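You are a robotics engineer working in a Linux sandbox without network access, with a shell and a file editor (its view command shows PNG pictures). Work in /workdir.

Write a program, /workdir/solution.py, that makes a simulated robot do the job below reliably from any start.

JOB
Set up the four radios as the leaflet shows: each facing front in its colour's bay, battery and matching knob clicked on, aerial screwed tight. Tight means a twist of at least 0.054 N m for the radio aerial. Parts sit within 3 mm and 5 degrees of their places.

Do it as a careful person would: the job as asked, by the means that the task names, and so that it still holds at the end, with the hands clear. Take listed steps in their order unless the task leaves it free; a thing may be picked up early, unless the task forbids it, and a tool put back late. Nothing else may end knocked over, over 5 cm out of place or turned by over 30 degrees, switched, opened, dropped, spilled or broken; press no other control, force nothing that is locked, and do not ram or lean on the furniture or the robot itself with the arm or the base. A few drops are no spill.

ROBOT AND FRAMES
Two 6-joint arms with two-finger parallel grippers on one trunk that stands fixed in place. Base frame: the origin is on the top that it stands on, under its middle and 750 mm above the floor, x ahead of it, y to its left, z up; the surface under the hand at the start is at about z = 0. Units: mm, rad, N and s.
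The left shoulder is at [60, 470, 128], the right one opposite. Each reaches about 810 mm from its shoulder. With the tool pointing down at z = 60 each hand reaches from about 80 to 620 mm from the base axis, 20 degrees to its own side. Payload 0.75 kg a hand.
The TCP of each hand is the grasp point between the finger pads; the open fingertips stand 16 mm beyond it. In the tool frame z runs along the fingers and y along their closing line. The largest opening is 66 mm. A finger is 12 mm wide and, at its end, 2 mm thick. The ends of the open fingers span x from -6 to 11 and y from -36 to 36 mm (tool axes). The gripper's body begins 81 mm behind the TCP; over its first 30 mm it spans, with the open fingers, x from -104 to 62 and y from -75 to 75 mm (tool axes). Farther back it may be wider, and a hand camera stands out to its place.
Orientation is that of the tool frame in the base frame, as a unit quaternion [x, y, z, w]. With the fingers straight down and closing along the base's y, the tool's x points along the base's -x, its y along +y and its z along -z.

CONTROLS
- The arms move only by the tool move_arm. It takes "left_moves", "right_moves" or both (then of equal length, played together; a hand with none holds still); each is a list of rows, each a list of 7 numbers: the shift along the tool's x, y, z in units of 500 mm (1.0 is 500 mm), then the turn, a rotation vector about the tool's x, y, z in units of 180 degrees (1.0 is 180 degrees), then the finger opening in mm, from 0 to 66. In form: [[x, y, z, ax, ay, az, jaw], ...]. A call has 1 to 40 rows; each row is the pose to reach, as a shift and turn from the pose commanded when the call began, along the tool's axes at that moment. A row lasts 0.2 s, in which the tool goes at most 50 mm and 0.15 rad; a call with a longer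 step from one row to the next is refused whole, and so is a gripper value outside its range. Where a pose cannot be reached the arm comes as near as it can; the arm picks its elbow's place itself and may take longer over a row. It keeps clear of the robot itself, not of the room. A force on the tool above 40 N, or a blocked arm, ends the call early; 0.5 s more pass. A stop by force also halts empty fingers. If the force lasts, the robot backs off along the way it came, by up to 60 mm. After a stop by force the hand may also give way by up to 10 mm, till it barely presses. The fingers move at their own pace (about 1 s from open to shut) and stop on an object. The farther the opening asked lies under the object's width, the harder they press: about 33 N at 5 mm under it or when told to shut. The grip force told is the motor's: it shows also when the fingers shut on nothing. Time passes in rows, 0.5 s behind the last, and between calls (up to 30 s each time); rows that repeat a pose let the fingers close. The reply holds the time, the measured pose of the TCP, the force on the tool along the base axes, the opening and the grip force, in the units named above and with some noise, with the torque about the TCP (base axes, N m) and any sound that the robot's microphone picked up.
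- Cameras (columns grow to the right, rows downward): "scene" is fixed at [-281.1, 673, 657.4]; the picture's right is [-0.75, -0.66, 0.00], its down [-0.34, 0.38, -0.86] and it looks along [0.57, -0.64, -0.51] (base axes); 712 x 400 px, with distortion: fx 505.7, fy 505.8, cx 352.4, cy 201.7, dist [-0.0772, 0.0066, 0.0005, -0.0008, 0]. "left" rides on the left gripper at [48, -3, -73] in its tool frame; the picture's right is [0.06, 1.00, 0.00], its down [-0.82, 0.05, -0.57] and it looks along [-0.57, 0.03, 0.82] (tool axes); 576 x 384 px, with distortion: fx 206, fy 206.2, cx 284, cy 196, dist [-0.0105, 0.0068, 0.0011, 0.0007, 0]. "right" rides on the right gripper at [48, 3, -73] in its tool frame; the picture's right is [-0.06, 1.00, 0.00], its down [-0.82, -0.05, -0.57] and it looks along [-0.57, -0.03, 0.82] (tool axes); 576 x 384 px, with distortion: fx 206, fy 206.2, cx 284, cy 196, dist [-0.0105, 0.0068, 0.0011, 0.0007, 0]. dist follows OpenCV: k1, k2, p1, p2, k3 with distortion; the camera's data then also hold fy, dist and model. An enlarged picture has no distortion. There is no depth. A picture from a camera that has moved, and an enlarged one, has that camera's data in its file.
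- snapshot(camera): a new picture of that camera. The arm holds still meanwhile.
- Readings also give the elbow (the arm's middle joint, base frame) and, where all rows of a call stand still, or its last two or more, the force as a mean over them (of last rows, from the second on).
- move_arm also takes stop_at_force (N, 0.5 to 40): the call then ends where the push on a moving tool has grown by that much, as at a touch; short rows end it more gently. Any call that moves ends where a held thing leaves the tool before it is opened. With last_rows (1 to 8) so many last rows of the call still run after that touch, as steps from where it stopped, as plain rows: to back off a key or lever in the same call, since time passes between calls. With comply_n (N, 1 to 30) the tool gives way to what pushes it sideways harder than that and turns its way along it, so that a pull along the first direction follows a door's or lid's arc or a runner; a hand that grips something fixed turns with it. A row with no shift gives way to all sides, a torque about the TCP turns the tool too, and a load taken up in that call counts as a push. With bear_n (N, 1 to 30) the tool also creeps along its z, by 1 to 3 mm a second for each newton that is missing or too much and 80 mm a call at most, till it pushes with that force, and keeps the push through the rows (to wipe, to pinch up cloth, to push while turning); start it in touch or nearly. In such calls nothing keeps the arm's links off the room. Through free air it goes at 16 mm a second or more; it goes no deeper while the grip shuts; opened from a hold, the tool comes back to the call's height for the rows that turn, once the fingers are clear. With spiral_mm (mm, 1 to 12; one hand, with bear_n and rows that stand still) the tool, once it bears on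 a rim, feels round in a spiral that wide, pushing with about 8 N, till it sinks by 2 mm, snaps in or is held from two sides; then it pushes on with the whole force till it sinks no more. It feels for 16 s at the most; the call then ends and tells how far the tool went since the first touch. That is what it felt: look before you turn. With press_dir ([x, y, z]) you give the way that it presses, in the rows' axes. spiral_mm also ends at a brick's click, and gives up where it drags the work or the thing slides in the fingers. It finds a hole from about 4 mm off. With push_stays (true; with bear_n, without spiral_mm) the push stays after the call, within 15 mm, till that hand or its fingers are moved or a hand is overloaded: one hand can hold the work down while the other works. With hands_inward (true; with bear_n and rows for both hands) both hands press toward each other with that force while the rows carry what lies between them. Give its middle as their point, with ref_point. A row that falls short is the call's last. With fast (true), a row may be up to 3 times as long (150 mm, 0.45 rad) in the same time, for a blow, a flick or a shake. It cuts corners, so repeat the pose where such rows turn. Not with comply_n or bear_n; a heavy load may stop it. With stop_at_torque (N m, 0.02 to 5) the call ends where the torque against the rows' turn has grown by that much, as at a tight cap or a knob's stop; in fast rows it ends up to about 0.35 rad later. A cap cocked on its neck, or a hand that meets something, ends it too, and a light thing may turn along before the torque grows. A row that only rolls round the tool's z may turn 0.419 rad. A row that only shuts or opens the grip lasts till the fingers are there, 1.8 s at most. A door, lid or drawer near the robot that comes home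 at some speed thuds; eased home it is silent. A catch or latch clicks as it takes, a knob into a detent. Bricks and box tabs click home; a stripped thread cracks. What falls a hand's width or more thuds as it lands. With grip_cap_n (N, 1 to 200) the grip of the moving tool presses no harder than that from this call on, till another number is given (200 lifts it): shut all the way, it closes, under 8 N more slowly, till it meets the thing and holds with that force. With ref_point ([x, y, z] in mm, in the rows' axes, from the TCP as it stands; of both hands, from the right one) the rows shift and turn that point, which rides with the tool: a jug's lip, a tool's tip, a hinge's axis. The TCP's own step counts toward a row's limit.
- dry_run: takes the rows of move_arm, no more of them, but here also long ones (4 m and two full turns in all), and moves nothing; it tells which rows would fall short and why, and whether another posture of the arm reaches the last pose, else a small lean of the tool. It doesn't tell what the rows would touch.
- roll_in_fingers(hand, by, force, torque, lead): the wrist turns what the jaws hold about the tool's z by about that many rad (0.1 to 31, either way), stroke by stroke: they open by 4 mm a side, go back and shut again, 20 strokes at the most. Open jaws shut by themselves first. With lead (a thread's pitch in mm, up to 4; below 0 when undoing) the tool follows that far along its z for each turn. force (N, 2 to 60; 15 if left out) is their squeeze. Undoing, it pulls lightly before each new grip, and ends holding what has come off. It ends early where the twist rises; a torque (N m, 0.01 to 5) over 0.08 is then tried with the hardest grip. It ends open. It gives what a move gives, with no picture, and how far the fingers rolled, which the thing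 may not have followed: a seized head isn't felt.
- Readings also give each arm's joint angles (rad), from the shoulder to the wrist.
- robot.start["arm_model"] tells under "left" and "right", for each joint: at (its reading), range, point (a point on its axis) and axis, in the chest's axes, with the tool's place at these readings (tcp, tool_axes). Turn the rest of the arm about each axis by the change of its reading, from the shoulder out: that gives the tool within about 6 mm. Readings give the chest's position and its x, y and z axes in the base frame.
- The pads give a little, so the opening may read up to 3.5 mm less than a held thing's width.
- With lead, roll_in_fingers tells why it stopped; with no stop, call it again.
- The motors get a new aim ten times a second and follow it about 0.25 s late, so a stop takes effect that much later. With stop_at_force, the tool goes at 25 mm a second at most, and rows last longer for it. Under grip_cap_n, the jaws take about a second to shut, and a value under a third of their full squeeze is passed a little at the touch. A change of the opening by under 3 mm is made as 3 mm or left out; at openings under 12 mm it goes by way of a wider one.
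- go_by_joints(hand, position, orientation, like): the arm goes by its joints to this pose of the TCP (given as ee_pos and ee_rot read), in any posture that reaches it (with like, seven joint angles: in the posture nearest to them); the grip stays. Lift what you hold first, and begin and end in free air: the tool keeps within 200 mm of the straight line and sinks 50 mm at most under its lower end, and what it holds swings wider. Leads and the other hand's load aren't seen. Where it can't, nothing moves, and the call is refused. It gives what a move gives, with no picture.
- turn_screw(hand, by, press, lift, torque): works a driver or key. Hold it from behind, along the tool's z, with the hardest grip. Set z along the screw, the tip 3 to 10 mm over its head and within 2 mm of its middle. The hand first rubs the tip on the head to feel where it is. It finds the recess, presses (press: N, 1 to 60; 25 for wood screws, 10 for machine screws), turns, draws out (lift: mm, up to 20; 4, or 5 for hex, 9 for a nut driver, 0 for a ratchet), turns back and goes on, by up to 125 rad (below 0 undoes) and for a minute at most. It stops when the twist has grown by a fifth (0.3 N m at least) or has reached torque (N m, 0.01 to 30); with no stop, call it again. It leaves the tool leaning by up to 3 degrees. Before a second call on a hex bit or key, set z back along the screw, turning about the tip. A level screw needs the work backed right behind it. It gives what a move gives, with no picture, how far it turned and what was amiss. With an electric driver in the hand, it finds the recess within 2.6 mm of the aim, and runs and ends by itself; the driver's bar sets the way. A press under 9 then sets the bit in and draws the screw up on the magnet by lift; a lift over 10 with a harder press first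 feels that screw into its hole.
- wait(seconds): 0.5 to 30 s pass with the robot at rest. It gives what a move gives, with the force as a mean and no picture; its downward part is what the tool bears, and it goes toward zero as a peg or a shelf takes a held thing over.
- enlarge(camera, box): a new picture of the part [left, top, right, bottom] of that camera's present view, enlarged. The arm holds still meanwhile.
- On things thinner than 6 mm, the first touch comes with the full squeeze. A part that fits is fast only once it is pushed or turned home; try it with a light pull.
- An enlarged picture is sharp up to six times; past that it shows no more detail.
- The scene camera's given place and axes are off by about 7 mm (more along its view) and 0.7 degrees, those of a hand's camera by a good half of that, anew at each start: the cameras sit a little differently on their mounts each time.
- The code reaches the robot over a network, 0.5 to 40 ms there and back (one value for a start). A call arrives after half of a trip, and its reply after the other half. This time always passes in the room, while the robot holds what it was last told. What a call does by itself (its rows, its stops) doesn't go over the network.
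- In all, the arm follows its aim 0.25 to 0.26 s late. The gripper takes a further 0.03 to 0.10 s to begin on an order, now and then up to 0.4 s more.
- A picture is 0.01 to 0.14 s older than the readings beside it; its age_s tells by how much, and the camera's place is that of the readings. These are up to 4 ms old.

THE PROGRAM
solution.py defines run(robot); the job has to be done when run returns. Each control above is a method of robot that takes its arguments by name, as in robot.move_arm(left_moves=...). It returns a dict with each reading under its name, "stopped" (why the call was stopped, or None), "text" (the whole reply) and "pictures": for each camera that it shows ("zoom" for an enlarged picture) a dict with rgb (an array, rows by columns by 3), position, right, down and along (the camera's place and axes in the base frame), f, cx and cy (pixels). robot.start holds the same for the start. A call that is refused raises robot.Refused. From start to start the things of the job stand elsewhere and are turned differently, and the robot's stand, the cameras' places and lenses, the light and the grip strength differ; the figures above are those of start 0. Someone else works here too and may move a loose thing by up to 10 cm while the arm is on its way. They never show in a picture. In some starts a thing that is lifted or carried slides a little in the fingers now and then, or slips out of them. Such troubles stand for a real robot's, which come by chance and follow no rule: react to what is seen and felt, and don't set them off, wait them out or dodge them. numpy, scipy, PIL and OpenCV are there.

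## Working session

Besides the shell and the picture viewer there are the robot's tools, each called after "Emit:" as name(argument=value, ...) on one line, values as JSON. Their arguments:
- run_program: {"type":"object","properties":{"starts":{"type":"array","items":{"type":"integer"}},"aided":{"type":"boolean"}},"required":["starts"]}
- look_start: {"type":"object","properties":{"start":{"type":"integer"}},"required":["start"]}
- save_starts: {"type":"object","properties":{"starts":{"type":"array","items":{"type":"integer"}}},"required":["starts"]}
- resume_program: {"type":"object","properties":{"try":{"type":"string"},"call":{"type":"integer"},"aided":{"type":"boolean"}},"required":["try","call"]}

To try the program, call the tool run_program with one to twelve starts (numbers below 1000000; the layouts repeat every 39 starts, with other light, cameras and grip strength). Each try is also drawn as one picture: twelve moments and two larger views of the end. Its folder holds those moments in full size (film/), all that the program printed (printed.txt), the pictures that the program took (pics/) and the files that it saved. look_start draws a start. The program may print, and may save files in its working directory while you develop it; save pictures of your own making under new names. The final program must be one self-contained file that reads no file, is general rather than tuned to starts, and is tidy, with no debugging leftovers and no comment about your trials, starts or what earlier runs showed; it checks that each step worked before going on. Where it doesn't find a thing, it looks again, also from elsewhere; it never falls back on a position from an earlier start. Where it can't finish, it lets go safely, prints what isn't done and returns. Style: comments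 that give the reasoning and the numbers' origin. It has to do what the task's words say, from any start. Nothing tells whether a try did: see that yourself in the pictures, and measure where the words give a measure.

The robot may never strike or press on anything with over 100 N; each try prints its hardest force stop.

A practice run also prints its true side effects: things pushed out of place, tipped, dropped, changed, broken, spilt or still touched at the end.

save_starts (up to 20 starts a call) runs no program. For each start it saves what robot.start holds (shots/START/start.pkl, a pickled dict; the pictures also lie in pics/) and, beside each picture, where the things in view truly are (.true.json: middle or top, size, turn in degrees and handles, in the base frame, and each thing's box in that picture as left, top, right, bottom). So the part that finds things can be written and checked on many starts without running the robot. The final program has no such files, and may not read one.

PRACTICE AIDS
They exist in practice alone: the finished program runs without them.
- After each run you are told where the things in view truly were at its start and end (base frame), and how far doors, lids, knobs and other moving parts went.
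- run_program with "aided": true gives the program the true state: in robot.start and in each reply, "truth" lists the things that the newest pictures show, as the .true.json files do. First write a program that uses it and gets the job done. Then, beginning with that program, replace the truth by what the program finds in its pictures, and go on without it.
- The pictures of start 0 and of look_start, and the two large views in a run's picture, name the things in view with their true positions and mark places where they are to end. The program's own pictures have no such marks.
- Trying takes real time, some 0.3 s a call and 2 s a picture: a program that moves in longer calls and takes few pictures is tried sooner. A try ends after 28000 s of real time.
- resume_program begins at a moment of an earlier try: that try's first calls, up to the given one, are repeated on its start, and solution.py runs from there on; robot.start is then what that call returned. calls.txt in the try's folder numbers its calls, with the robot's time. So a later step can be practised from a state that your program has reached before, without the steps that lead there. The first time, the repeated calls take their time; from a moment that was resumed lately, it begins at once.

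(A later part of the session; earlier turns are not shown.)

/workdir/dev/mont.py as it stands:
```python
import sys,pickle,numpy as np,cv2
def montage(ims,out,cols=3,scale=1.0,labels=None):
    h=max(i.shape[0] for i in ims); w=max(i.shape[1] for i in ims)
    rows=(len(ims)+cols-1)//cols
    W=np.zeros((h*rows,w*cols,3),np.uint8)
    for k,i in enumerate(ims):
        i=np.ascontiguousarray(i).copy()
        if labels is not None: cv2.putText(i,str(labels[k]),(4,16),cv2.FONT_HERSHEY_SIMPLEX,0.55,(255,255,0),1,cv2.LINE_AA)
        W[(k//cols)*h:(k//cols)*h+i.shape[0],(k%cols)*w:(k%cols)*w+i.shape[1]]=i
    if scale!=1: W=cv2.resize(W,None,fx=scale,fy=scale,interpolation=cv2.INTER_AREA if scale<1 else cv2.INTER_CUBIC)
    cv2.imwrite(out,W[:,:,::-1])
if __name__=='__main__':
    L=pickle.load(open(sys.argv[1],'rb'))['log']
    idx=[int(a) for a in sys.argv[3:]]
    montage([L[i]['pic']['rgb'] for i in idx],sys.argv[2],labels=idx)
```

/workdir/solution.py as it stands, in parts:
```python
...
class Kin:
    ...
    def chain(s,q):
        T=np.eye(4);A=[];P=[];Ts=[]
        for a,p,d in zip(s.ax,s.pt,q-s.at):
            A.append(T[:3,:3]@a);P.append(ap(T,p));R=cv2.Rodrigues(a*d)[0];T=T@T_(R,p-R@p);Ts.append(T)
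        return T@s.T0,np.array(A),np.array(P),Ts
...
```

View /workdir/pics/a.png

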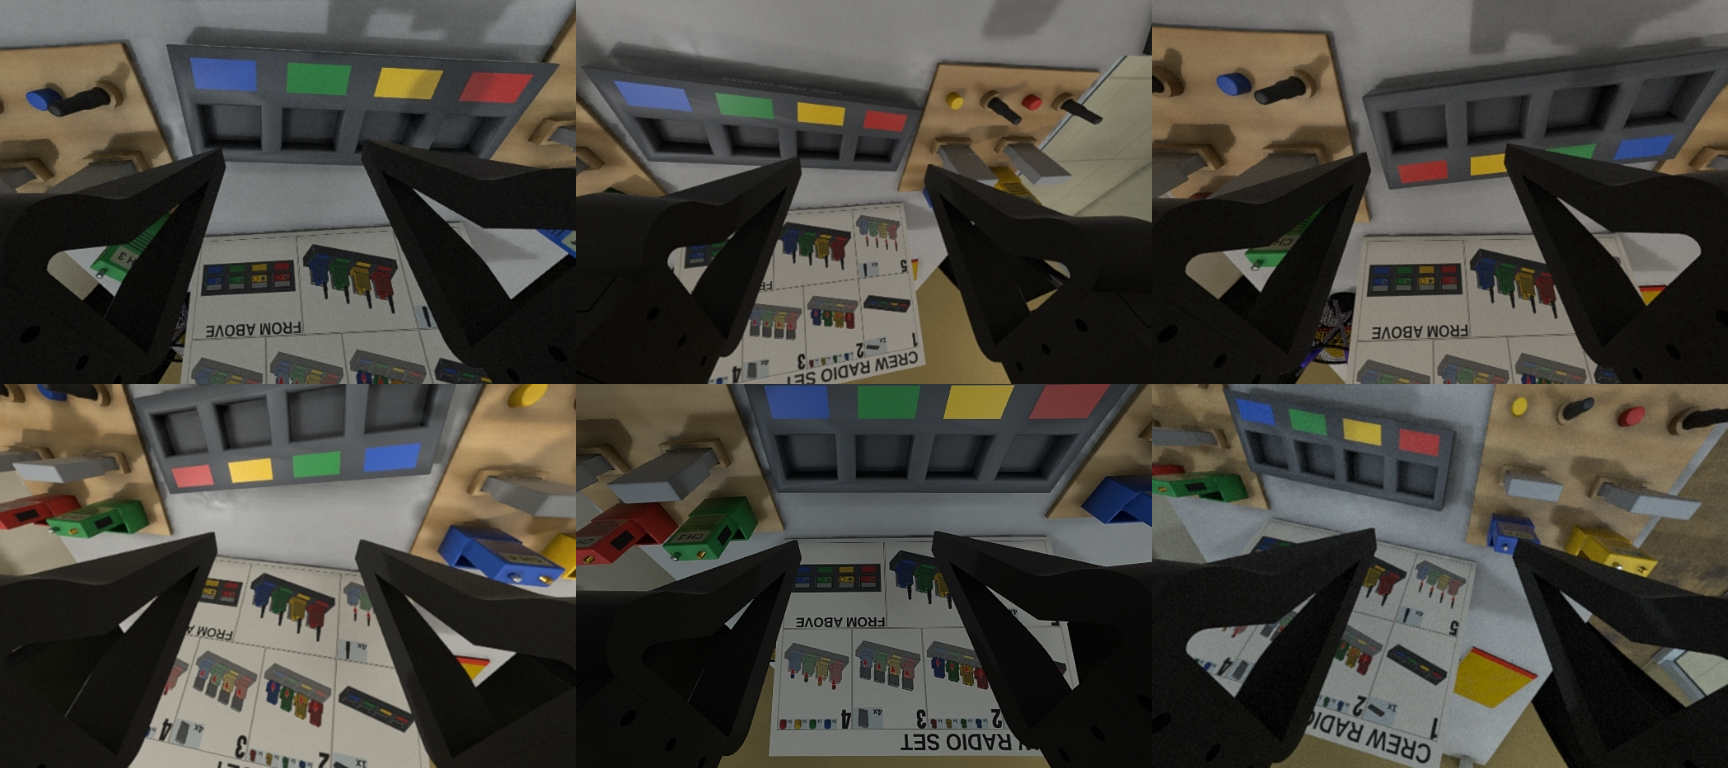

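```bash
mkdir -p /workdir/src; cd /workdir; cat > src/a_base.py <<'E'
"""Sets up four radios in their charger: radios, batteries, knobs, aerials, in the leaflet's order.

The arms' readings are off by degrees and the fits leave about a millimetre of room, so everything
rests on the hand cameras: models of the parts are fitted to the edges in the pictures, first to
calibrate each arm, then from close by before every grasp and every insertion.
Units are mm, rad and N unless a name or comment says degrees. Poses are 4 x 4 matrices.
"""
import itertools
import math

import cv2
import numpy as np
from scipy.optimize import least_squares
from scipy.spatial.transform import Rotation

DEG = math.pi / 180
X, Y, Z = np.eye(3)


class Trouble(Exception):
    """A step did not work; the text says which."""


# ---------------------------------------------------------------- poses

def pose(rotation=None, position=(0, 0, 0)):
    T = np.eye(4)
    T[:3, 3] = position
    if rotation is not None:
        T[:3, :3] = rotation
    return T


def turn(vector):
    return cv2.Rodrigues(np.asarray(vector, float))[0]


def shift(x=0.0, y=0.0, z=0.0):
    return pose(None, (x, y, z))


def upright(x, y, z, yaw):
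    return pose(turn(Z * yaw), (x, y, z))


def inverse(T):
    return pose(T[:3, :3].T, -T[:3, :3].T @ T[:3, 3])


def apply(T, points):
    return np.asarray(points, float) @ T[:3, :3].T + T[:3, 3]


def from_twist(v):
    return pose(turn(v[3:]), v[:3])


def to_twist(T):
    return np.r_[T[:3, 3], Rotation.from_matrix(T[:3, :3]).as_rotvec()]


def yaw_of(T):
    return math.atan2(T[1, 0], T[0, 0])


def tilt_of(T):
    return math.acos(min(1.0, T[2, 2]))


def unit(v):
    return v / np.maximum(np.linalg.norm(v, axis=-1, keepdims=True), 1e-9)


def wrap(angle):
    return (angle + math.pi) % (2 * math.pi) - math.pi


def axes_pose(axes, position):
    """Pose from three rounded axes, made orthonormal again."""
    u, _, v = np.linalg.svd(np.transpose(axes))
    return pose(u @ v, position)


def camera_pose(picture):
    return axes_pose([picture['right'], picture['down'], picture['along']], picture['position'])


def hand_down(position, yaw):
    """Tool pose with the fingers straight down and the camera on the side that yaw points to."""
    return pose(turn(Z * yaw) @ np.diag([1.0, -1.0, -1.0]), position)

E
cat > src/b_arm.py <<'E'

# ---------------------------------------------------------------- one arm

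JOINTS = [0, 1, 3, 4, 5, 6]     # the third of the seven readings is no joint
WRIST = 200.0                   # from the wrist's centre to the TCP (arm model)
STRETCH = 600.0                 # shoulder to wrist: 606 when straight, less a margin
ROLL_LIMIT = 168 * DEG          # the last joint turns 175 degrees each way
FINGERTIP = 16.0
# Friction holds a joint until its command leads by about this much. These are three quarters of
# the measured leads, so that making up for them errs on the short side.
PLAY = np.array([0.17, 0.80, 0.50, 0.18, 0.28, 0.20]) * DEG


class Chain:
    """The nominal kinematics given in robot.start."""

    def __init__(self, start, side):
        model, chest = start['arm_model'][side], np.array(start['chest position'])
        self.at = np.array(model['at'])[JOINTS]
        self.points = np.array(model['point'])[JOINTS] + chest
        self.axes = unit(np.array(model['axis'])[JOINTS])
        self.tool = axes_pose(model['tool_axes'], model['tcp'] + chest)
        self.shoulder = self.points[1]

    def forward(self, q):
        """The tool's pose, and each joint's axis and a point on it."""
        T, axes, points = np.eye(4), [], []
        for axis, point, angle in zip(self.axes, self.points, q - self.at):
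            axes.append(T[:3, :3] @ axis)
            points.append(apply(T, point))
            R = turn(axis * angle)
            T = T @ pose(R, point - R @ point)
        return T @ self.tool, np.array(axes), np.array(points)

    def solve(self, goal, q):
        """Joint angles for a pose, by Newton's method from q."""
        for _ in range(40):
            T, axes, points = self.forward(q)
            spin = to_twist(goal @ inverse(T))[3:]
            error = np.r_[goal[:3, 3] - T[:3, 3], WRIST * spin]
            if np.abs(error).max() < 2e-3:
                break
            J = np.r_[np.cross(axes, T[:3, 3] - points).T, WRIST * axes.T]
            step = np.linalg.solve(J.T @ J + np.eye(6), J.T @ error)
            q = q + step / max(1.0, np.abs(step).max() / 0.4)
        return q

    def overhang(self, q):
        """How far the hand hangs out from the shoulder and elbow (m): their load goes with it."""
        T, axes, points = self.forward(q)
        return np.array([axes[j] @ np.cross(T[:3, 3] - points[j], -Z) if j in (1, 2) else 0.0
                         for j in range(6)]) / 1000


class Arm:
    """Moves one hand to true poses, given a calibration of its readings."""

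    # The calibration: joint offsets, shift and turn of the arm's foot, shift and turn of the camera
    # on its mount, sag of shoulder and elbow per metre of overhang. SPREAD is what to expect of each.
    SPREAD = np.r_[[2.5 * DEG] * 6, [6.0] * 3, [0.7 * DEG] * 3, [4.0] * 3, [0.5 * DEG] * 3, [1.5 * DEG] * 2]

    def __init__(self, robot, side):
        self.robot, self.side = robot, side
        self.sign = 1 if side == 'left' else -1
        self.chain = Chain(robot.start, side)
        self.cal = np.zeros(len(self.SPREAD))
        self.q = np.array(robot.start[side + '_joint angles'])[JOINTS]
        self.take_readings(robot.start)
        self.mount = inverse(self.read) @ camera_pose(robot.start['pictures'][side])
        self.jaw = 66.0
        self.held = None
        self.forget_command()

    def take_readings(self, reply):
        side = self.side
        self.read = pose(Rotation.from_quat(reply[side + '_ee_rot']).as_matrix(), reply[side + '_ee_pos'])
        self.q = self.chain.solve(self.read, self.q)        # finer than the joints' own readings
        self.force = np.array(reply[side + '_wrist_force'])
        self.width = reply[side + '_gripper_width']
        self.reply = reply

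    def forget_command(self):
        """Rows count from the commanded pose, which is never told; after a stop it is near the tool."""
        self.aim, self.aim_q, self.play = self.read.copy(), self.q.copy(), np.zeros(6)

    def offsets(self, q, cal):
        return cal[:6] + np.r_[0, cal[18:20], 0, 0, 0] * self.chain.overhang(q)

    def foot(self, cal):
        return shift(*self.chain.shoulder) @ from_twist(cal[6:12]) @ shift(*-self.chain.shoulder)

    def tool_at(self, q, cal=None):
        cal = self.cal if cal is None else cal
        return self.foot(cal) @ self.chain.forward(q + self.offsets(q, cal))[0]

    def eye(self, cal=None):
        """The camera's true pose in the tool frame."""
        return self.mount @ from_twist((self.cal if cal is None else cal)[12:18])

    @property
    def tool(self):
        return self.tool_at(self.q)

    def joints_for(self, goal, near=None):
        """Readings at which the tool is truly at goal: near given ones, else elbow up, wrist unwound."""
        if near is None:
            out = goal[:3, 3] - WRIST * goal[:3, 2] - self.chain.shoulder
            bearing = math.atan2(out[1], out[0])
            seed = np.array([bearing, 0.2, 1.4, 0.0, 1.5, wrap(bearing - yaw_of(goal) + math.pi)])
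        else:
            seed = near + self.offsets(near, self.cal)
        true = self.chain.solve(inverse(self.foot(self.cal)) @ goal, seed)
        q = true - self.offsets(true - self.offsets(true, self.cal), self.cal)
        if near is None:
            q[5] = wrap(q[5])
        return q

    def stretch(self, goal):
        return np.linalg.norm(apply(goal, -WRIST * Z) - apply(self.foot(self.cal), self.chain.shoulder))

    def can_reach(self, goal):
        return self.stretch(goal) <= STRETCH and abs(self.joints_for(goal)[5]) <= ROLL_LIMIT

    def tip(self):
        """The lowest point of the fingers or of what they hold, in the tool frame."""
        if self.held is None:
            return FINGERTIP * Z
        return self.held.in_hand[:3, 3]

    def leaned(self, goal):
        """The pose itself, or, if that is too far out, leaned about its tip just enough to reach it."""
        tip = apply(goal, self.tip())
        axis = unit(np.cross(tip - self.chain.shoulder, Z))
        step = shift(*tip) @ pose(turn(axis * 0.25 * DEG)) @ shift(*-tip)
        for _ in range(200):
            if self.stretch(goal) <= STRETCH:
                break
            goal = step @ goal
        return goal

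    def send(self, aims, **options):
        """Plays commanded poses as rows. False if the robot ended the call early."""
        for first in range(0, len(aims), 40):
            part = aims[first:first + 40]
            twists = [to_twist(inverse(self.aim) @ T) for T in part]
            rows = [[float(v) for v in (*t[:3] / 500, *t[3:] / math.pi, self.jaw)] for t in twists]
            self.take_readings(self.robot.move_arm(**{self.side + '_moves': rows}, **options))
            if self.reply['stopped']:
                self.forget_command()
                return False
            self.aim = part[-1]
            self.aim_q = self.chain.solve(self.aim, self.q)
        return True

    def follow(self, path, least=0.05 * DEG):
        """Leads the joints through a list of readings. A joint that turns back is first taken across
        its play, or the joints would set off one after the other and the tool would swerve."""
        lead = self.aim_q - self.q - self.play * PLAY
        wanted, aims, last = self.q.copy(), [], self.aim
        for q in path:
            moves = np.abs(q - wanted) > least
            self.play = np.where(moves, np.sign(q - wanted), self.play)
            wanted = np.where(moves, q, wanted)
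            aim = self.chain.forward(wanted + lead + self.play * PLAY)[0]
            step = to_twist(inverse(last) @ aim)
            count = math.ceil(max(np.linalg.norm(step[:3]) / 48, np.linalg.norm(step[3:]) / 0.145, 0.5))
            aims += [last @ from_twist(step * (k + 1) / count) for k in range(count)]
            last = aim
        return self.send(aims)

    def move(self, goal, pace=35.0):
        """Straight to a true pose, at pace mm a row, easing in and out."""
        goal, here = self.leaned(goal), self.tool
        end = self.joints_for(goal)
        end[5] = np.clip(end[5], -ROLL_LIMIT - 3 * DEG, ROLL_LIMIT + 3 * DEG)
        way = goal[:3, 3] - here[:3, 3]
        angle = max(abs(end[5] - self.q[5]), np.linalg.norm(to_twist(inverse(here) @ goal)[3:]))
        count = math.ceil(1.3 * max(np.linalg.norm(way) / pace, angle / 0.13, 0.5))
        path, q = [], self.q
        for s in np.arange(1, count) / count:
            s -= 0.5 * math.sin(2 * math.pi * s) / (2 * math.pi)
            T = self.tool_at(self.q + s * (end - self.q))
            q = self.joints_for(self.leaned(pose(T[:3, :3], here[:3, 3] + s * way)), q)
            path.append(q)
        return self.follow(path + [end])

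    def miss(self, goal):
        """What the tip lacks of its place at the tool pose goal: shift and turn along the base axes."""
        here = self.tool
        return np.r_[apply(goal, self.tip()) - apply(here, self.tip()), to_twist(goal @ inverse(here))[3:]]

    def nudge(self, goal, within):
        """One small step toward goal with as few joints as will do, since every joint that has to
        break loose, and more so one that has to turn back, adds its own error."""
        _, axes, points = self.chain.forward(self.q)
        J = np.r_[np.cross(axes, apply(self.read, self.tip()) - points).T, axes.T] / within[:, None]
        error, best = self.miss(goal) / within, None
        for used in itertools.product((False, True), repeat=6):
            used, step = np.array(used), np.zeros(6)
            if used.any():
                step[used] = np.linalg.lstsq(J[:, used], error, rcond=None)[0]
                cost = np.sum((J @ step - error) ** 2) + 0.1 * used.sum() + 0.4 * np.sum(step * self.play < 0)
                if best is None or cost < best[0]:
                    best = cost, step
        return self.follow([self.q + best[1]], least=1e-6)

    def settle(self, goal, across=0.35, along=1.5, angle=0.6 * DEG, tries=10):
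        """Corrects until the tip is that near its place. False if it does not get there."""
        goal = self.leaned(goal)
        within = np.array([across, across, along, angle, angle, angle])
        for _ in range(tries):
            if np.all(np.abs(self.miss(goal)) <= within):
                return True
            if not self.nudge(goal, within):
                return False
        return bool(np.all(np.abs(self.miss(goal)) <= within))

    def grip(self, opening):
        self.jaw = float(opening)
        return self.send([self.aim] * 2)

    def wait(self, seconds):
        self.take_readings(self.robot.wait(seconds=seconds))

E
cat > dev/hook.py <<'E'

# ---- DEV HOOK
import pickle as _pk
class _Rec:
    def __init__(s,robot): s._r=robot;s.start=robot.start;s.Refused=robot.Refused;s.log=[]
    def __getattr__(s,n):
        f=getattr(s._r,n)
        def g(**k):
            r=f(**k);s.log.append((n,k,r));return r
        return g
NOTES=[]
_run=run
def run(robot):
    rec=_Rec(robot);globals()['REC']=rec
    try: _run(rec)
    finally: _pk.dump((robot.start,rec.log,NOTES),open('rec.pkl','wb'))
E
cat > dev/e5.py <<'E'

def view_pose(target, distance, yaw, pitch=0.0, roll=0.0):
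    R = hand_down((0,0,0), yaw)[:3,:3] @ turn([roll, pitch, 0])
    eye = np.array([48.,0,-73]); ray = np.array([-math.sin(6*DEG),0,math.cos(6*DEG)])
    return pose(R, np.asarray(target) - R @ (eye + distance*ray))
def run(robot):
    arms=[Arm(robot,'right'),Arm(robot,'left')]
    def snap(a,tag,box=None):
        r=robot.snapshot(camera=a.side) if box is None else robot.enlarge(camera=a.side,box=box)
        NOTES.append(('pic',a.side,tag,len(robot.log)-1,a.q.copy(),a.width));return r
    ch=None
    for a in arms:
        s=a.sign
        a.move(hand_down((300,s*400,270),math.pi))
    for a in arms:
        s=a.sign
        a.move(view_pose((255,s*150,34),340,math.pi));r=snap(a,'find')
        for t in r['truth']:
            if t['name']=='radio charger': ch=upright(*t['centre'][:2],0,t['yaw']*DEG)
        snap(a,'fing',[200,100,380,220]);a.grip(24);snap(a,'fing',[200,100,380,220]);a.grip(66)
        mid=apply(ch,(0,-8,34));along=ch[:3,0]*np.sign(ch[:3,0]@(a.chain.shoulder-mid))
        y0=yaw_of(ch)+math.pi/2
        for off,d,dy,p,ro in ((40,250,0,0,0),(60,230,180,0,0),(20,270,0,-18,0),(30,270,180,10,15),(80,220,90,0,0),(20,260,0,12,-15)):
            T=view_pose(mid+off*along,d,y0+dy*DEG,p*DEG,ro*DEG)
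            a.move(T);snap(a,'charger')
        for tx,ty,yaw in ((230,310,180),(350,310,180),(290,240,90*s),(290,380,90*s)):
            a.move(view_pose((tx,s*ty,40),310,yaw*DEG));snap(a,'board')
        for P,yaw in (((330,s*300,190),30),((240,s*130,170),120),((260,-s*30,160),200)):
            T=hand_down(P,yaw*DEG);a.move(shift(z=40)@T);a.move(shift(z=8)@T,pace=15)
            for G in (shift(z=4)@T,T,shift(1.0,-0.8,0)@T,shift(1.0,-0.8,-4)@T):
                G=a.leaned(G);w=np.array([.35,.35,1.5,.6*DEG,.6*DEG,.6*DEG]);tr=[a.miss(G)]
                for i in range(10):
                    if np.all(np.abs(a.miss(G))<=w): break
                    q0=a.q.copy();c0=a.aim_q.copy();a.nudge(G,w);tr.append(a.miss(G));NOTES.append(('nudge',a.side,a.aim_q-c0,a.q-q0,a.play.copy(),a.aim_q-a.q))
                NOTES.append(('settle',a.side,P,np.array(tr)))
        a.move(hand_down((300,s*420,270),math.pi))
E
cat src/a_base.py src/b_arm.py dev/e5.py dev/hook.py > solution.py
python - <<'E'
import pickle,numpy as np
exec(open('/workdir/solution.py').read())
st=pickle.load(open('/workdir/shots/0/start.pkl','rb'))
class R:
    start=st
a=Arm(R,'right')
T=hand_down((300,100,220),1.0);L=a.leaned(T);print(L.round(2),a.stretch(T),a.stretch(L));q=a.joints_for(L);print(q,a.tool_at(q).round(2))
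print(a.mount.round(3)); print(view_pose((255,-150,34),340,math.pi).round(1))
E
```

```text
[[ 5.1000e-01  8.5000e-01  1.5000e-01  2.9755e+02]
 [ 7.7000e-01 -5.3000e-01  3.6000e-01  9.4180e+01]
 [ 3.9000e-01 -7.0000e-02 -9.2000e-01  2.1870e+02]
 [ 0.0000e+00  0.0000e+00  0.0000e+00  1.0000e+00]] 683.8067124560857 599.564860347578
[ 1.17229402e+00  7.55682839e-01  4.87486119e-01 -1.35127278e-04
  1.49192377e+00 -2.97005534e+00] [[ 5.1000e-01  8.5000e-01  1.5000e-01  2.9755e+02]
 [ 7.7000e-01 -5.3000e-01  3.6000e-01  9.4180e+01]
 [ 3.9000e-01 -7.0000e-02 -9.2000e-01  2.1870e+02]
 [ 0.0000e+00  0.0000e+00  0.0000e+00  1.0000e+00]]
[[-6.0000e-02 -8.1700e-01 -5.7300e-01  4.7483e+01]
 [ 9.9800e-01 -4.9000e-02 -3.4000e-02  3.1000e+00]
 [-1.0000e-03 -5.7400e-01  8.1900e-01 -7.3535e+01]
 [ 0.0000e+00  0.0000e+00  0.0000e+00  1.0000e+00]]
[[  -1.     0.     0.   267.5]
 [   0.     1.     0.  -150. ]
 [   0.     0.    -1.   299.1]
 [   0.     0.     0.     1. ]]
```

Emit:
run_program(starts=[0,2,6,7,8,10,12,13], aided=true)

```text
start 0: the program ran to its end; ended at 386 s after 316 calls; force stops 1, the hardest at 40 N; side effects: none; picture: runs/008_start0/film.png
truly, at the start (base frame, mm): radio charger middle [258.0, -42.0, 17.0], turned -96.0 degrees; red crew radio middle [368.0, -425.0, 63.0], turned -90.0 degrees; yellow crew radio middle [364.0, 319.0, 63.0], turned -90.0 degrees; green crew radio middle [383.0, -301.0, 63.0], turned -149.0 degrees; blue crew radio middle [376.0, 210.0, 63.0], turned -2.0 degrees; radio battery middle [298.0, -425.0, 55.0], turned -90.0 degrees; red channel knob middle [220.0, 292.0, 18.0], turned -90.0 degrees; radio aerial middle [224.0, -396.0, 40.0], turned -90.0 degrees; yellow channel knob middle [220.0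, 172.0, 18.0], turned -90.0 degrees; radio battery middle [298.0, -305.0, 55.0], turned -90.0 degrees; green channel knob middle [222.0, -428.0, 18.0], turned -59.0 degrees; radio aerial middle [224.0, -276.0, 40.0], turned -90.0 degrees; radio battery middle [294.0, 199.0, 55.0], turned -90.0 degrees; blue channel knob middle [224.0, -332.0, 18.0], turned -90.0 degrees; radio aerial middle [220.0, 228.0, 40.0], turned -90.0 degrees; crew radio parts board middle [296.0, -365.0, 12.0], turned -90.0 degrees
truly, at the end (base frame, mm): radio charger middle [258.0, -42.0, 17.0], turned -96.0 degrees; red crew radio middle [368.0, -425.0, 63.0], turned -90.0 degrees; yellow crew radio middle [364.0, 319.0, 63.0], turned -90.0 degrees; green crew radio middle [383.0, -301.0, 63.0], turned -149.0 degrees; blue crew radio middle [378.0, 210.0, 63.0], turned -1.0 degrees; radio battery middle [298.0, -425.0, 55.0], turned -90.0 degrees; red channel knob middle [220.0, 292.0, 18.0], turned -90.0 degrees; radio aerial middle [224.0, -396.0, 40.0], turned -90.0 degrees; radio battery middle [294.0, 319.0, 55.0], turned -90.0 degrees; yellow channel knob middle [220.0, 172.0, 18.0], turned -90.0 degrees; radio aerial middle [220.0, 348.0, 40.0], turned -90.0 degrees; radio battery middle [298.0, -305.0, 55.0], turned -90.0 degrees; green channel knob middle [222.0, -428.0, 18.0], turned -59.0 degrees; radio aerial middle [224.0, -276.0, 40.0], turned -90.0 degrees; radio battery middle [294.0, 199.0, 55.0], turned -90.0 degrees; blue channel knob middle [224.0, -332.0, 18.0], turned -90.0 degrees

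start 2: the program ran to its end; ended at 409 s after 325 calls; force stops 17, the hardest at 66 N; side effects: sign in was pushed out of place; notepad was pushed out of place; picture: runs/008_start2/film.png
truly, at the start (base frame, mm): radio charger middle [246.0, -14.0, 17.0], turned -11.0 degrees; red crew radio middle [367.0, -422.0, 63.0], turned -90.0 degrees; yellow crew radio middle [343.0, 304.0, 63.0], turned 0.0 degrees; green crew radio middle [350.0, -299.0, 63.0], turned 12.0 degrees; blue crew radio middle [329.0, 194.0, 63.0], turned -94.0 degrees; radio battery middle [297.0, -422.0, 55.0], turned -90.0 degrees; red channel knob middle [192.0, 296.0, 18.0], turned -94.0 degrees; radio aerial middle [223.0, -394.0, 40.0], turned -90.0 degrees; radio battery middle [267.0, 319.0, 55.0], turned -94.0 degrees; yellow channel knob middle [184.0, 176.0, 18.0], turned -94.0 degrees; radio aerial middle [196.0, 352.0, 40.0], turned -94.0 degrees; radio battery middle [297.0, -302.0, 55.0], turned -90.0 degrees; green channel knob middle [241.0, -458.0, 18.0], turned 115.0 degrees; radio battery middle [259.0, 199.0, 55.0], turned -94.0 degrees; blue channel knob middle [227.0, -344.0, 18.0], turned 37.0 degrees; radio aerial middle [188.0, 232.0, 40.0], turned -94.0 degrees
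truly, at the end (base frame, mm): radio charger middle [243.0, -16.0, 17.0], turned -12.0 degrees; red crew radio middle [367.0, -422.0, 63.0], turned -90.0 degrees; yellow crew radio middle [289.0, 247.0, 29.0], turned 40.0 degrees; green crew radio middle [350.0, -299.0, 63.0], turned 12.0 degrees; blue crew radio middle [221.0, 76.0, 27.0], turned -3.0 degrees; radio battery middle [297.0, -422.0, 55.0], turned -90.0 degrees; red channel knob middle [114.0, 258.0, 18.0], turned -83.0 degrees; radio aerial middle [223.0, -394.0, 40.0], turned -90.0 degrees; radio battery middle [184.0, 283.0, 60.0], turned -83.0 degrees; yellow channel knob middle [129.0, 137.0, 18.0], turned -83.0 degrees; radio aerial middle [106.0, 312.0, 40.0], turned -84.0 degrees; radio battery middle [297.0, -302.0, 55.0], turned -90.0 degrees; green channel knob middle [241.0, -458.0, 18.0], turned 115.0 degrees; radio aerial middle [223.0, -274.0, 40.0], turned -90.0 degrees; radio battery middle [192.0, 174.0, 56.0], turned -83.0 degrees; blue channel knob middle [227.0, -344.0, 18.0], turned 37.0 degrees

start 6: the program ran to its end; ended at 330 s after 264 calls; force stops 27, the hardest at 78 N; side effects: none; picture: runs/008_start6/film.png
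truly, at the start (base frame, mm): radio charger middle [234.0, 45.0, 17.0], turned -32.0 degrees; red crew radio middle [355.0, -311.0, 63.0], turned 73.0 degrees; yellow crew radio middle [353.0, 408.0, 63.0], turned 2.0 degrees; green crew radio middle [372.0, -204.0, 63.0], turned -91.0 degrees; blue crew radio middle [358.0, 299.0, 63.0], turned -88.0 degrees; radio battery middle [299.0, -322.0, 55.0], turned -91.0 degrees; red channel knob middle [210.0, 385.0, 18.0], turned -88.0 degrees; radio aerial middle [226.0, -292.0, 40.0], turned -91.0 degrees; radio battery middle [283.0, 416.0, 55.0], turned -88.0 degrees; yellow channel knob middle [205.0, 275.0, 18.0], turned 19.0 degrees; radio aerial middle [208.0, 441.0, 40.0], turned -88.0 degrees; radio battery middle [302.0, -202.0, 55.0], turned -91.0 degrees; green channel knob middle [225.0, -348.0, 18.0], turned -91.0 degrees; radio aerial middle [229.0, -172.0, 40.0], turned -91.0 degrees; radio battery middle [287.0, 296.0, 55.0], turned -88.0 degrees; blue channel knob middle [235.0, -209.0, 18.0], turned -2.0 degrees
truly, at the end (base frame, mm): radio charger middle [234.0, 45.0, 17.0], turned -32.0 degrees; red crew radio middle [355.0, -311.0, 63.0], turned 73.0 degrees; yellow crew radio middle [353.0, 408.0, 63.0], turned 2.0 degrees; green crew radio middle [372.0, -204.0, 63.0], turned -91.0 degrees; blue crew radio middle [358.0, 299.0, 63.0], turned -88.0 degrees; radio battery middle [299.0, -322.0, 55.0], turned -91.0 degrees; red channel knob middle [210.0, 385.0, 18.0], turned -88.0 degrees; radio aerial middle [226.0, -292.0, 40.0], turned -91.0 degrees; radio battery middle [283.0, 416.0, 55.0], turned -88.0 degrees; yellow channel knob middle [205.0, 275.0, 18.0], turned 19.0 degrees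; radio aerial middle [208.0, 441.0, 40.0], turned -88.0 degrees; radio battery middle [302.0, -202.0, 55.0], turned -91.0 degrees; green channel knob middle [225.0, -348.0, 18.0], turned -91.0 degrees; radio aerial middle [229.0, -172.0, 40.0], turned -91.0 degrees; radio battery middle [287.0, 296.0, 55.0], turned -88.0 degrees; blue channel knob middle [235.0, -209.0, 18.0], turned -2.0 degrees

start 7: the program ran to its end; ended at 320 s after 295 calls; force stops 5, the hardest at 54 N; side effects: none; picture: runs/008_start7/film.png
truly, at the start (base frame, mm): radio charger middle [258.0, 0.0, 17.0], turned 97.0 degrees; red crew radio middle [367.0, -372.0, 63.0], turned -90.0 degrees; yellow crew radio middle [367.0, 372.0, 63.0], turned -90.0 degrees; green crew radio middle [367.0, -252.0, 63.0], turned -90.0 degrees; blue crew radio middle [367.0, 252.0, 63.0], turned -90.0 degrees; radio battery middle [297.0, -372.0, 55.0], turned -90.0 degrees; red channel knob middle [223.0, 344.0, 18.0], turned -90.0 degrees; radio aerial middle [223.0, -344.0, 40.0], turned -90.0 degrees; radio battery middle [297.0, 372.0, 55.0], turned -90.0 degrees; yellow channel knob middle [223.0, 224.0, 18.0], turned -90.0 degrees; radio aerial middle [223.0, 400.0, 40.0], turned -90.0 degrees; radio battery middle [297.0, -252.0, 55.0], turned -90.0 degrees; green channel knob middle [223.0, -400.0, 18.0], turned -90.0 degrees; radio aerial middle [223.0, -224.0, 40.0], turned -90.0 degrees; radio battery middle [297.0, 252.0, 55.0], turned -90.0 degrees; blue channel knob middle [223.0, -280.0, 18.0], turned -90.0 degrees
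truly, at the end (base frame, mm): radio charger middle [258.0, 0.0, 17.0], turned 97.0 degrees; red crew radio middle [367.0, -372.0, 63.0], turned -90.0 degrees; yellow crew radio middle [367.0, 372.0, 63.0], turned -90.0 degrees; green crew radio middle [367.0, -252.0, 63.0], turned -90.0 degrees; blue crew radio middle [367.0, 252.0, 63.0], turned -90.0 degrees; radio battery middle [297.0, -372.0, 55.0], turned -90.0 degrees; red channel knob middle [223.0, 344.0, 18.0], turned -90.0 degrees; radio aerial middle [223.0, -344.0, 40.0], turned -90.0 degrees; radio battery middle [297.0, 372.0, 55.0], turned -90.0 degrees; yellow channel knob middle [223.0, 224.0, 18.0], turned -90.0 degrees; radio aerial middle [223.0, 400.0, 40.0], turned -90.0 degrees; radio battery middle [297.0, -252.0, 55.0], turned -90.0 degrees; green channel knob middle [223.0, -400.0, 18.0], turned -90.0 degrees; radio aerial middle [223.0, -224.0, 40.0], turned -90.0 degrees; radio battery middle [297.0, 252.0, 55.0], turned -90.0 degrees; blue channel knob middle [223.0, -280.0, 18.0], turned -90.0 degrees

start 8: the program ran to its end; ended at 427 s after 325 calls; force stops 10, the hardest at 50 N; side effects: crew radios battery1 on the floor; picture: runs/008_start8/film.png
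truly, at the start (base frame, mm): radio charger middle [231.0, -46.0, 17.0], turned 167.0 degrees; red crew radio middle [383.0, -373.0, 63.0], turned -90.0 degrees; yellow crew radio middle [367.0, 372.0, 63.0], turned -90.0 degrees; green crew radio middle [382.0, -253.0, 63.0], turned -90.0 degrees; blue crew radio middle [367.0, 252.0, 63.0], turned -90.0 degrees; radio battery middle [312.0, -373.0, 55.0], turned -90.0 degrees; red channel knob middle [223.0, 344.0, 18.0], turned -90.0 degrees; radio aerial middle [239.0, -345.0, 40.0], turned -90.0 degrees; radio battery middle [297.0, 372.0, 55.0], turned -90.0 degrees; yellow channel knob middle [207.0, 208.0, 18.0], turned -40.0 degrees; radio aerial middle [223.0, 400.0, 40.0], turned -90.0 degrees; radio battery middle [312.0, -253.0, 55.0], turned -90.0 degrees; green channel knob middle [239.0, -401.0, 18.0], turned -90.0 degrees; radio aerial middle [238.0, -225.0, 40.0], turned -90.0 degrees; radio battery middle [297.0, 252.0, 55.0], turned -90.0 degrees; blue channel knob middle [238.0, -281.0, 18.0], turned -90.0 degrees
truly, at the end (base frame, mm): radio charger middle [231.0, -46.0, 17.0], turned 167.0 degrees; red crew radio middle [383.0, -373.0, 63.0], turned -90.0 degrees; yellow crew radio middle [367.0, 372.0, 63.0], turned -90.0 degrees; green crew radio middle [324.0, -308.0, 41.0], turned -63.0 degrees; blue crew radio middle [367.0, 252.0, 63.0], turned -90.0 degrees; red channel knob middle [223.0, 344.0, 18.0], turned -90.0 degrees; radio aerial middle [239.0, -345.0, 40.0], turned -90.0 degrees; radio battery middle [297.0, 372.0, 55.0], turned -90.0 degrees; yellow channel knob middle [207.0, 208.0, 18.0], turned -40.0 degrees; radio aerial middle [223.0, 400.0, 40.0], turned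 -90.0 degrees; radio battery middle [306.0, -252.0, 56.0], turned -90.0 degrees; green channel knob middle [239.0, -401.0, 18.0], turned -90.0 degrees; radio aerial middle [238.0, -225.0, 40.0], turned -90.0 degrees; radio battery middle [297.0, 252.0, 55.0], turned -90.0 degrees; blue channel knob middle [238.0, -281.0, 18.0], turned -90.0 degrees; radio aerial middle [223.0, 280.0, 40.0], turned -90.0 degrees

start 10: the program ran to its end; ended at 492 s after 340 calls; force stops 10, the hardest at 61 N; side effects: crew radios battery1 on the floor; crew radios yellow on the floor; crew radios battery2 on the floor; duster was pushed out of place; crew radios battery4 is still touched; picture: runs/008_start10/film.png
truly, at the start (base frame, mm): radio charger middle [240.0, 63.0, 17.0], turned 155.0 degrees; red crew radio middle [373.0, -309.0, 63.0], turned -88.0 degrees; yellow crew radio middle [351.0, 415.0, 63.0], turned -90.0 degrees; green crew radio middle [368.0, -189.0, 63.0], turned -88.0 degrees; blue crew radio middle [336.0, 304.0, 63.0], turned -69.0 degrees; radio battery middle [303.0, -312.0, 55.0], turned -88.0 degrees; red channel knob middle [207.0, 386.0, 18.0], turned -90.0 degrees; radio aerial middle [228.0, -287.0, 40.0], turned -88.0 degrees; radio battery middle [280.0, 414.0, 55.0], turned -90.0 degrees; yellow channel knob middle [208.0, 266.0, 18.0], turned -90.0 degrees; radio aerial middle [206.0, 442.0, 40.0], turned -90.0 degrees; radio battery middle [298.0, -192.0, 55.0], turned -88.0 degrees; green channel knob middle [230.0, -343.0, 18.0], turned -88.0 degrees; radio aerial middle [223.0, -167.0, 40.0], turned -88.0 degrees; radio battery middle [281.0, 294.0, 55.0], turned -90.0 degrees; blue channel knob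 middle [242.0, -204.0, 18.0], turned 177.0 degrees
truly, at the end (base frame, mm): radio charger middle [257.0, 89.0, 17.0], turned 167.0 degrees; red crew radio middle [448.0, -395.0, 63.0], turned -63.0 degrees; yellow crew radio middle [359.0, 479.0, -730.0], turned 24.0 degrees; green crew radio middle [362.0, -394.0, 45.0], turned -70.0 degrees; blue crew radio middle [481.0, 417.0, 17.0], turned -87.0 degrees; radio battery middle [138.0, -479.0, -741.0], turned -128.0 degrees; red channel knob middle [259.0, 480.0, 18.0], turned -90.0 degrees; radio battery middle [465.0, 643.0, -741.0], turned -143.0 degrees; yellow channel knob middle [257.0, 360.0, 18.0], turned -88.0 degrees; radio aerial middle [262.0, 537.0, 40.0], turned -86.0 degrees; radio battery middle [309.0, -420.0, 28.0], turned 68.0 degrees; radio aerial middle [239.0, -366.0, 40.0], turned -51.0 degrees; radio battery middle [335.0, 439.0, 26.0], turned -57.0 degrees; radio aerial middle [260.0, 416.0, 40.0], turned -92.0 degrees; crew radio leaflet middle [617.0, 38.0, 133.0], turned -102.0 degrees; right notepad cover middle [804.0, 336.0, 5.0], turned to -0.0 degrees (shut 0.0, open 182.0)
truly, parts that move: right notepad cover turns from 0 (shut) to 182 (open) degrees: -0 at the start, -0 to -0 on the way, -0 at the end

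start 12: the program ran to its end; ended at 372 s after 327 calls; force stops 0; side effects: duster was pushed out of place; picture: runs/008_start12/film.png
truly, at the start (base frame, mm): radio charger middle [238.0, 22.0, 17.0], turned 180.0 degrees; red crew radio middle [354.0, -366.0, 63.0], turned -91.0 degrees; yellow crew radio middle [367.0, 372.0, 63.0], turned -90.0 degrees; green crew radio middle [355.0, -246.0, 63.0], turned -91.0 degrees; blue crew radio middle [377.0, 242.0, 63.0], turned 7.0 degrees; radio battery middle [283.0, -365.0, 55.0], turned -91.0 degrees; red channel knob middle [208.0, 333.0, 18.0], turned 116.0 degrees; radio aerial middle [210.0, -336.0, 40.0], turned -91.0 degrees; radio battery middle [297.0, 372.0, 55.0], turned -90.0 degrees; yellow channel knob middle [223.0, 224.0, 18.0], turned -90.0 degrees; radio aerial middle [223.0, 400.0, 40.0], turned -90.0 degrees; radio battery middle [285.0, -245.0, 55.0], turned -91.0 degrees; green channel knob middle [215.0, -373.0, 18.0], turned 149.0 degrees; radio aerial middle [212.0, -216.0, 40.0], turned -91.0 degrees; radio battery middle [297.0, 252.0, 55.0], turned -90.0 degrees; radio aerial middle [223.0, 280.0, 40.0], turned -90.0 degrees
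truly, at the end (base frame, mm): radio charger middle [238.0, 22.0, 17.0], turned 180.0 degrees; red crew radio middle [354.0, -366.0, 63.0], turned -91.0 degrees; yellow crew radio middle [367.0, 372.0, 63.0], turned -90.0 degrees; green crew radio middle [356.0, -245.0, 63.0], turned -92.0 degrees; blue crew radio middle [377.0, 242.0, 63.0], turned 7.0 degrees; radio battery middle [284.0, -365.0, 55.0], turned -91.0 degrees; red channel knob middle [208.0, 333.0, 18.0], turned 116.0 degrees; radio aerial middle [210.0, -336.0, 40.0], turned -91.0 degrees; radio battery middle [297.0, 372.0, 55.0], turned -90.0 degrees; yellow channel knob middle [223.0, 224.0, 18.0], turned -90.0 degrees; radio aerial middle [223.0, 400.0, 40.0], turned -90.0 degrees; radio battery middle [285.0, -245.0, 55.0], turned -91.0 degrees; green channel knob middle [215.0, -373.0, 18.0], turned 149.0 degrees; radio aerial middle [212.0, -216.0, 40.0], turned -91.0 degrees; radio battery middle [297.0, 252.0, 55.0], turned -90.0 degrees; radio aerial middle [223.0, 280.0, 40.0], turned -90.0 degrees

start 13: the program ran to its end; ended at 365 s after 310 calls; force stops 2, the hardest at 49 N; side effects: none; picture: runs/008_start13/film.png
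truly, at the start (base frame, mm): radio charger middle [237.0, 70.0, 17.0], turned 27.0 degrees; red crew radio middle [332.0, -302.0, 63.0], turned 120.0 degrees; yellow crew radio middle [383.0, 412.0, 63.0], turned -153.0 degrees; green crew radio middle [337.0, -202.0, 63.0], turned -93.0 degrees; blue crew radio middle [383.0, 320.0, 63.0], turned -33.0 degrees; radio battery middle [261.0, -318.0, 55.0], turned -93.0 degrees; red channel knob middle [209.0, 377.0, 18.0], turned -55.0 degrees; radio aerial middle [189.0, -286.0, 40.0], turned -93.0 degrees; radio battery middle [297.0, 422.0, 55.0], turned -90.0 degrees; yellow channel knob middle [223.0, 274.0, 18.0], turned -90.0 degrees; radio aerial middle [223.0, 450.0, 40.0], turned -90.0 degrees; radio battery middle [267.0, -198.0, 55.0], turned -93.0 degrees; green channel knob middle [177.0, -321.0, 18.0], turned -153.0 degrees; radio aerial middle [195.0, -167.0, 40.0], turned -93.0 degrees; radio battery middle [297.0, 302.0, 55.0], turned -90.0 degrees; blue channel knob middle [192.0, -223.0, 18.0], turned -93.0 degrees
truly, at the end (base frame, mm): radio charger middle [237.0, 70.0, 17.0], turned 27.0 degrees; red crew radio middle [332.0, -302.0, 63.0], turned 120.0 degrees; yellow crew radio middle [383.0, 412.0, 63.0], turned -153.0 degrees; green crew radio middle [452.0, -215.0, 15.0], turned -95.0 degrees; blue crew radio middle [383.0, 320.0, 63.0], turned -33.0 degrees; radio battery middle [261.0, -318.0, 55.0], turned -93.0 degrees; red channel knob middle [209.0, 377.0, 18.0], turned -55.0 degrees; radio aerial middle [188.0, -286.0, 40.0], turned -89.0 degrees; radio battery middle [297.0, 422.0, 55.0], turned -90.0 degrees; yellow channel knob middle [223.0, 274.0, 18.0], turned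 -90.0 degrees; radio aerial middle [223.0, 450.0, 40.0], turned -90.0 degrees; radio battery middle [267.0, -199.0, 55.0], turned -93.0 degrees; green channel knob middle [177.0, -321.0, 18.0], turned -153.0 degrees; radio aerial middle [195.0, -166.0, 40.0], turned -92.0 degrees; radio battery middle [297.0, 302.0, 55.0], turned -90.0 degrees; blue channel knob middle [192.0, -223.0, 18.0], turned -93.0 degrees
```

```bash
cd /workdir; cat > dev/lib.py <<'E'
import pickle,sys,glob,os
sys.path.insert(0,'/workdir/dev')
from mont import montage
for _f in sorted(glob.glob('/workdir/src/*.py')): exec(compile(open(_f).read(),_f,'exec'))
np.set_printoptions(suppress=True,linewidth=220,precision=2)
def load(r): return pickle.load(open(f'/workdir/runs/{r}/rec.pkl','rb'))
E
cat > dev/t1.py <<'E'
from lib import *
st,log,notes=load(sys.argv[1]);n=0
for i,(name,k,r) in enumerate(log):
    if name!='move_arm': continue
    h='left' if 'left_moves' in k else 'right';rows=k[h+'_moves']
    if len(rows)>2 or r['stopped']:
        print(i,h[0],len(rows),(np.array(rows[-1][:6])*[500,500,500,180,180,180]).round(0),r[h+'_ee_pos'],np.degrees(r[h+'_joint angles'])[JOINTS].round(0),(r['stopped'] or '')[:100]);n+=1
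        if n>int(sys.argv[2]): break
E
python dev/t1.py 008_start6 24; python dev/t1.py 008_start10 22
```

```text
0 r 8 [  69. -196.  -46.   -1.   -0.   -0.] [299.1, -397.9, 269.2] [ 17. -20. 103.   0.  98.  16.] 
1 l 9 [ 76. 210. -46.   0.  -1.  -0.] [300.2, 402.3, 269.0] [ 16. -20. 103.   0.  98.  16.] 
2 r 10 [ 25. 252. -26.   1.  -0.   1.] [270.4, -151.8, 301.4] [ 57.   6.  68.  -1. 106.  57.] 
8 r 40 [ 19. 131.  80.   1.   1. 151.] [254.0, -18.9, 218.3] [  67.   29.   50.   -0.  101. -142.] 
9 r 8 [  7. -17.  11.   0.  -0. -30.] [250.9, -1.7, 205.7] [  68.   33.   46.   -0.  101. -170.] 
11 r 34 [  46.   25.   16.   -4.    1. -180.] [251.8, -0.1, 206.1] [  68.   33.   46.   -0.  101. -175.] 
13 r 40 [-27.   8.  -8. -10.   2. 160.] [251.8, -0.0, 206.0] [  68.   33.   46.   -0.  101. -175.] 
14 r 30 [  19.    1.   -3.   -8.    2. -157.] [251.4, 0.2, 205.9] [  68.   33.   46.   -0.  101. -175.] 
16 r 34 [ -33.   62.    9.   26.    7. -170.] [251.0, 0.4, 205.8] [  68.   33.   46.   -0.  101. -175.] 
18 r 17 [ 25.  81.  39.  -3.  -3. -86.] [249.6, 0.1, 205.3] [  68.   33.   46.   -1.  101. -175.] 
20 r 40 [ 59. -20. -37.  -3.  10. 166.] [249.4, 0.4, 206.9] [  68.   33.   45.   -1.  102. -175.] 
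21 r 34 [ -55.   11.  -28.    1.    9. -167.] [248.6, 0.5, 206.9] [  68.   33.   45.   -1.  102. -175.] 
23 r 26 [-335.  -48. -182.   21.   -8. -123.] [246.6, 1.3, 206.9] [  69.   33.   45.   -1.  102. -175.] 
25 r 28 [ 296.  -35.  -42.  -19.   26. -124.] [245.2, 2.0, 206.5] [  69.   33.   46.   -1.  102. -175.] 
27 r 40 [-222.    6.   76.  -15.   11.  147.] [243.9, 1.9, 204.8] [  69.   33.   46.   -1.  101. -175.] 
29 r 40 [ 86. 193. 184.  35.   8. 149.] [243.8, 1.8, 204.8] [  69.   33.   46.   -1.  102. -175.] 
30 r 4 [ -3.  -2.   0.   2.  -2. -10.] [243.0, 2.0, 204.7] [  69.   33.   46.   -1.  102. -175.] 
32 r 40 [-243.  -13. -182.  -11.  -43.  123.] [241.7, 2.5, 204.0] [  69.   33.   46.   -1.  102. -175.] 
33 r 23 [ -15.   54.  -11.    4.  -12. -103.] [240.8, 2.7, 204.1] [  69.   33.   46.   -1.  102. -175.] 
34 r 40 [ 252. -123.   63.   19.  -34.  132.] [239.3, 3.4, 204.0] [  70.   33.   46.   -1.  102. -175.] 
35 r 23 [ -36.  -14.   30.    4.  -13. -101.] [238.0, 2.6, 206.1] [  70.   33.   45.   -1.  102. -175.] 
36 r 20 [-762.  -40. -575.   38. -115.   37.] [182.1, -92.1, 280.4] [  69.   23.   50.    8.  125. -167.] 
37 r 17 [ 134. -490. -577.   -6.   89.  -52.] [180.4, -92.0, 281.6] [  69.   23.   50.    8.  126. -166.] 
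38 r 18 [-682. -190. -451.   90.  -89.  -23.] [179.4, -91.8, 282.4] [  69.   23.   49.    9.  126. -166.] 
39 r 18 [ 170. -150. -809.  -89.   77.  -43.] [178.7, -92.2, 282.8] [  69.   23.   49.    9.  126. -166.] 
0 r 10 [  26. -254.  -45.   -0.   -0.    0.] [299.6, -400.8, 268.3] [ 16. -20. 103.   1.  98.  15.] 
1 l 10 [ 32. 267.  -8.   0.  -1.   0.] [300.2, 401.5, 270.0] [ 16. -20. 103.   0.  98.  16.] 
2 r 10 [ 29. 256. -27.   1.  -0.   0.] [266.7, -148.8, 300.1] [ 57.   6.  68.  -0. 105.  58.] 
8 r 12 [-17. 218.  90. -10. -13. -65.] [286.7, 68.3, 208.7] [67. 43. 28.  0. 94.  2.] 
10 r 32 [  47.  -25.   12.  -22.    3. -169.] [289.2, 23.1, 181.5] [  65.   46.   27.   -0.  107. -171.] 
12 r 32 [-23. -43. -62.  30.  -4. 169.] [243.2, 27.9, 226.1] [70. 23. 61. -2. 78.  6.] 
14 r 35 [  19.  -65.    4.  -12.  -22. -177.] [293.8, -13.7, 223.4] [ 57.  26.  56.  16.  89. 171.] 
16 r 17 [ 46. -15.  59. -15.   8.  91.] [292.3, -11.7, 222.9] [ 57.  26.  57.  16.  89. 173.] 
18 r 31 [ -5. -10.  62.   8. -14. 158.] [293.0, -12.4, 219.3] [ 57.  26.  57.  17.  88. 173.] 
20 r 40 [  51. -176. -148.  -31.    9. -156.] [292.8, -12.1, 215.0] [ 57.  26.  58.  17.  88. 173.] 
21 r 20 [154.  65. -93.   2.  46.  21.] [293.0, -13.0, 214.1] [ 56.  26.  59.  17.  87. 173.] 
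23 r 40 [ -14.   86.   10.   38.   15. -150.] [293.7, -15.8, 211.5] [ 56.  25.  60.  17.  87. 173.] 
24 r 22 [-164.  126. -388.   42.  -88.    3.] [294.9, -16.6, 211.5] [ 56.  25.  60.  17.  87. 173.] 
26 r 40 [ 106. -170.   31.   27.  -23.  138.] [297.3, -16.8, 211.1] [ 56.  25.  60.  18.  87. 173.] 
27 r 11 [-13. -97.  86. -45.  64. -43.] [265.1, 1.1, 194.1] [ 66.  10.  89.   1.  48. 173.] 
29 r 40 [ 141.  -29. -253.  100.   43.   89.] [263.6, 0.6, 195.1] [ 66.  10.  90.   1.  47. 173.] 
30 r 15 [ 491.   89. -513. -114.    2.  -46.] [266.1, 0.1, 202.0] [ 66.  10.  89.   0.  49. 173.] 
32 r 33 [-147. -170. -463. -106.   26.   14.] [97.1, -37.1, 185.9] [ 78.  24.  67.  16. 102. 173.] 
33 r 40 [  82.  198. -121.  -16.   32.  -25.] [97.8, -36.8, 186.2] [ 78.  24.  67.  16. 102. 173.] 
34 r 16 [ 328. -485.  271.  -16.   33.  -26.] [38.0, -9.3, 168.6] [ 86.  28.  64.  16.  98. 168.] 
35 r 12 [ -70.  210. -231.   12.   -2.   93.] [66.6, -8.9, 185.3] [ 82.  29.  60.  17. 103. 173.] 
36 r 17 [ 530.  189. -586.  107.   18.   47.] [73.8, -0.5, 190.2] [ 81.  31.  55.  19. 105. 173.] 
37 r 18 [-465.  678. -141.   -5.  -90.  -19.] [264.6, -135.3, 183.1] [ 60.  32.  58.  -2. 125. 140.] 
```

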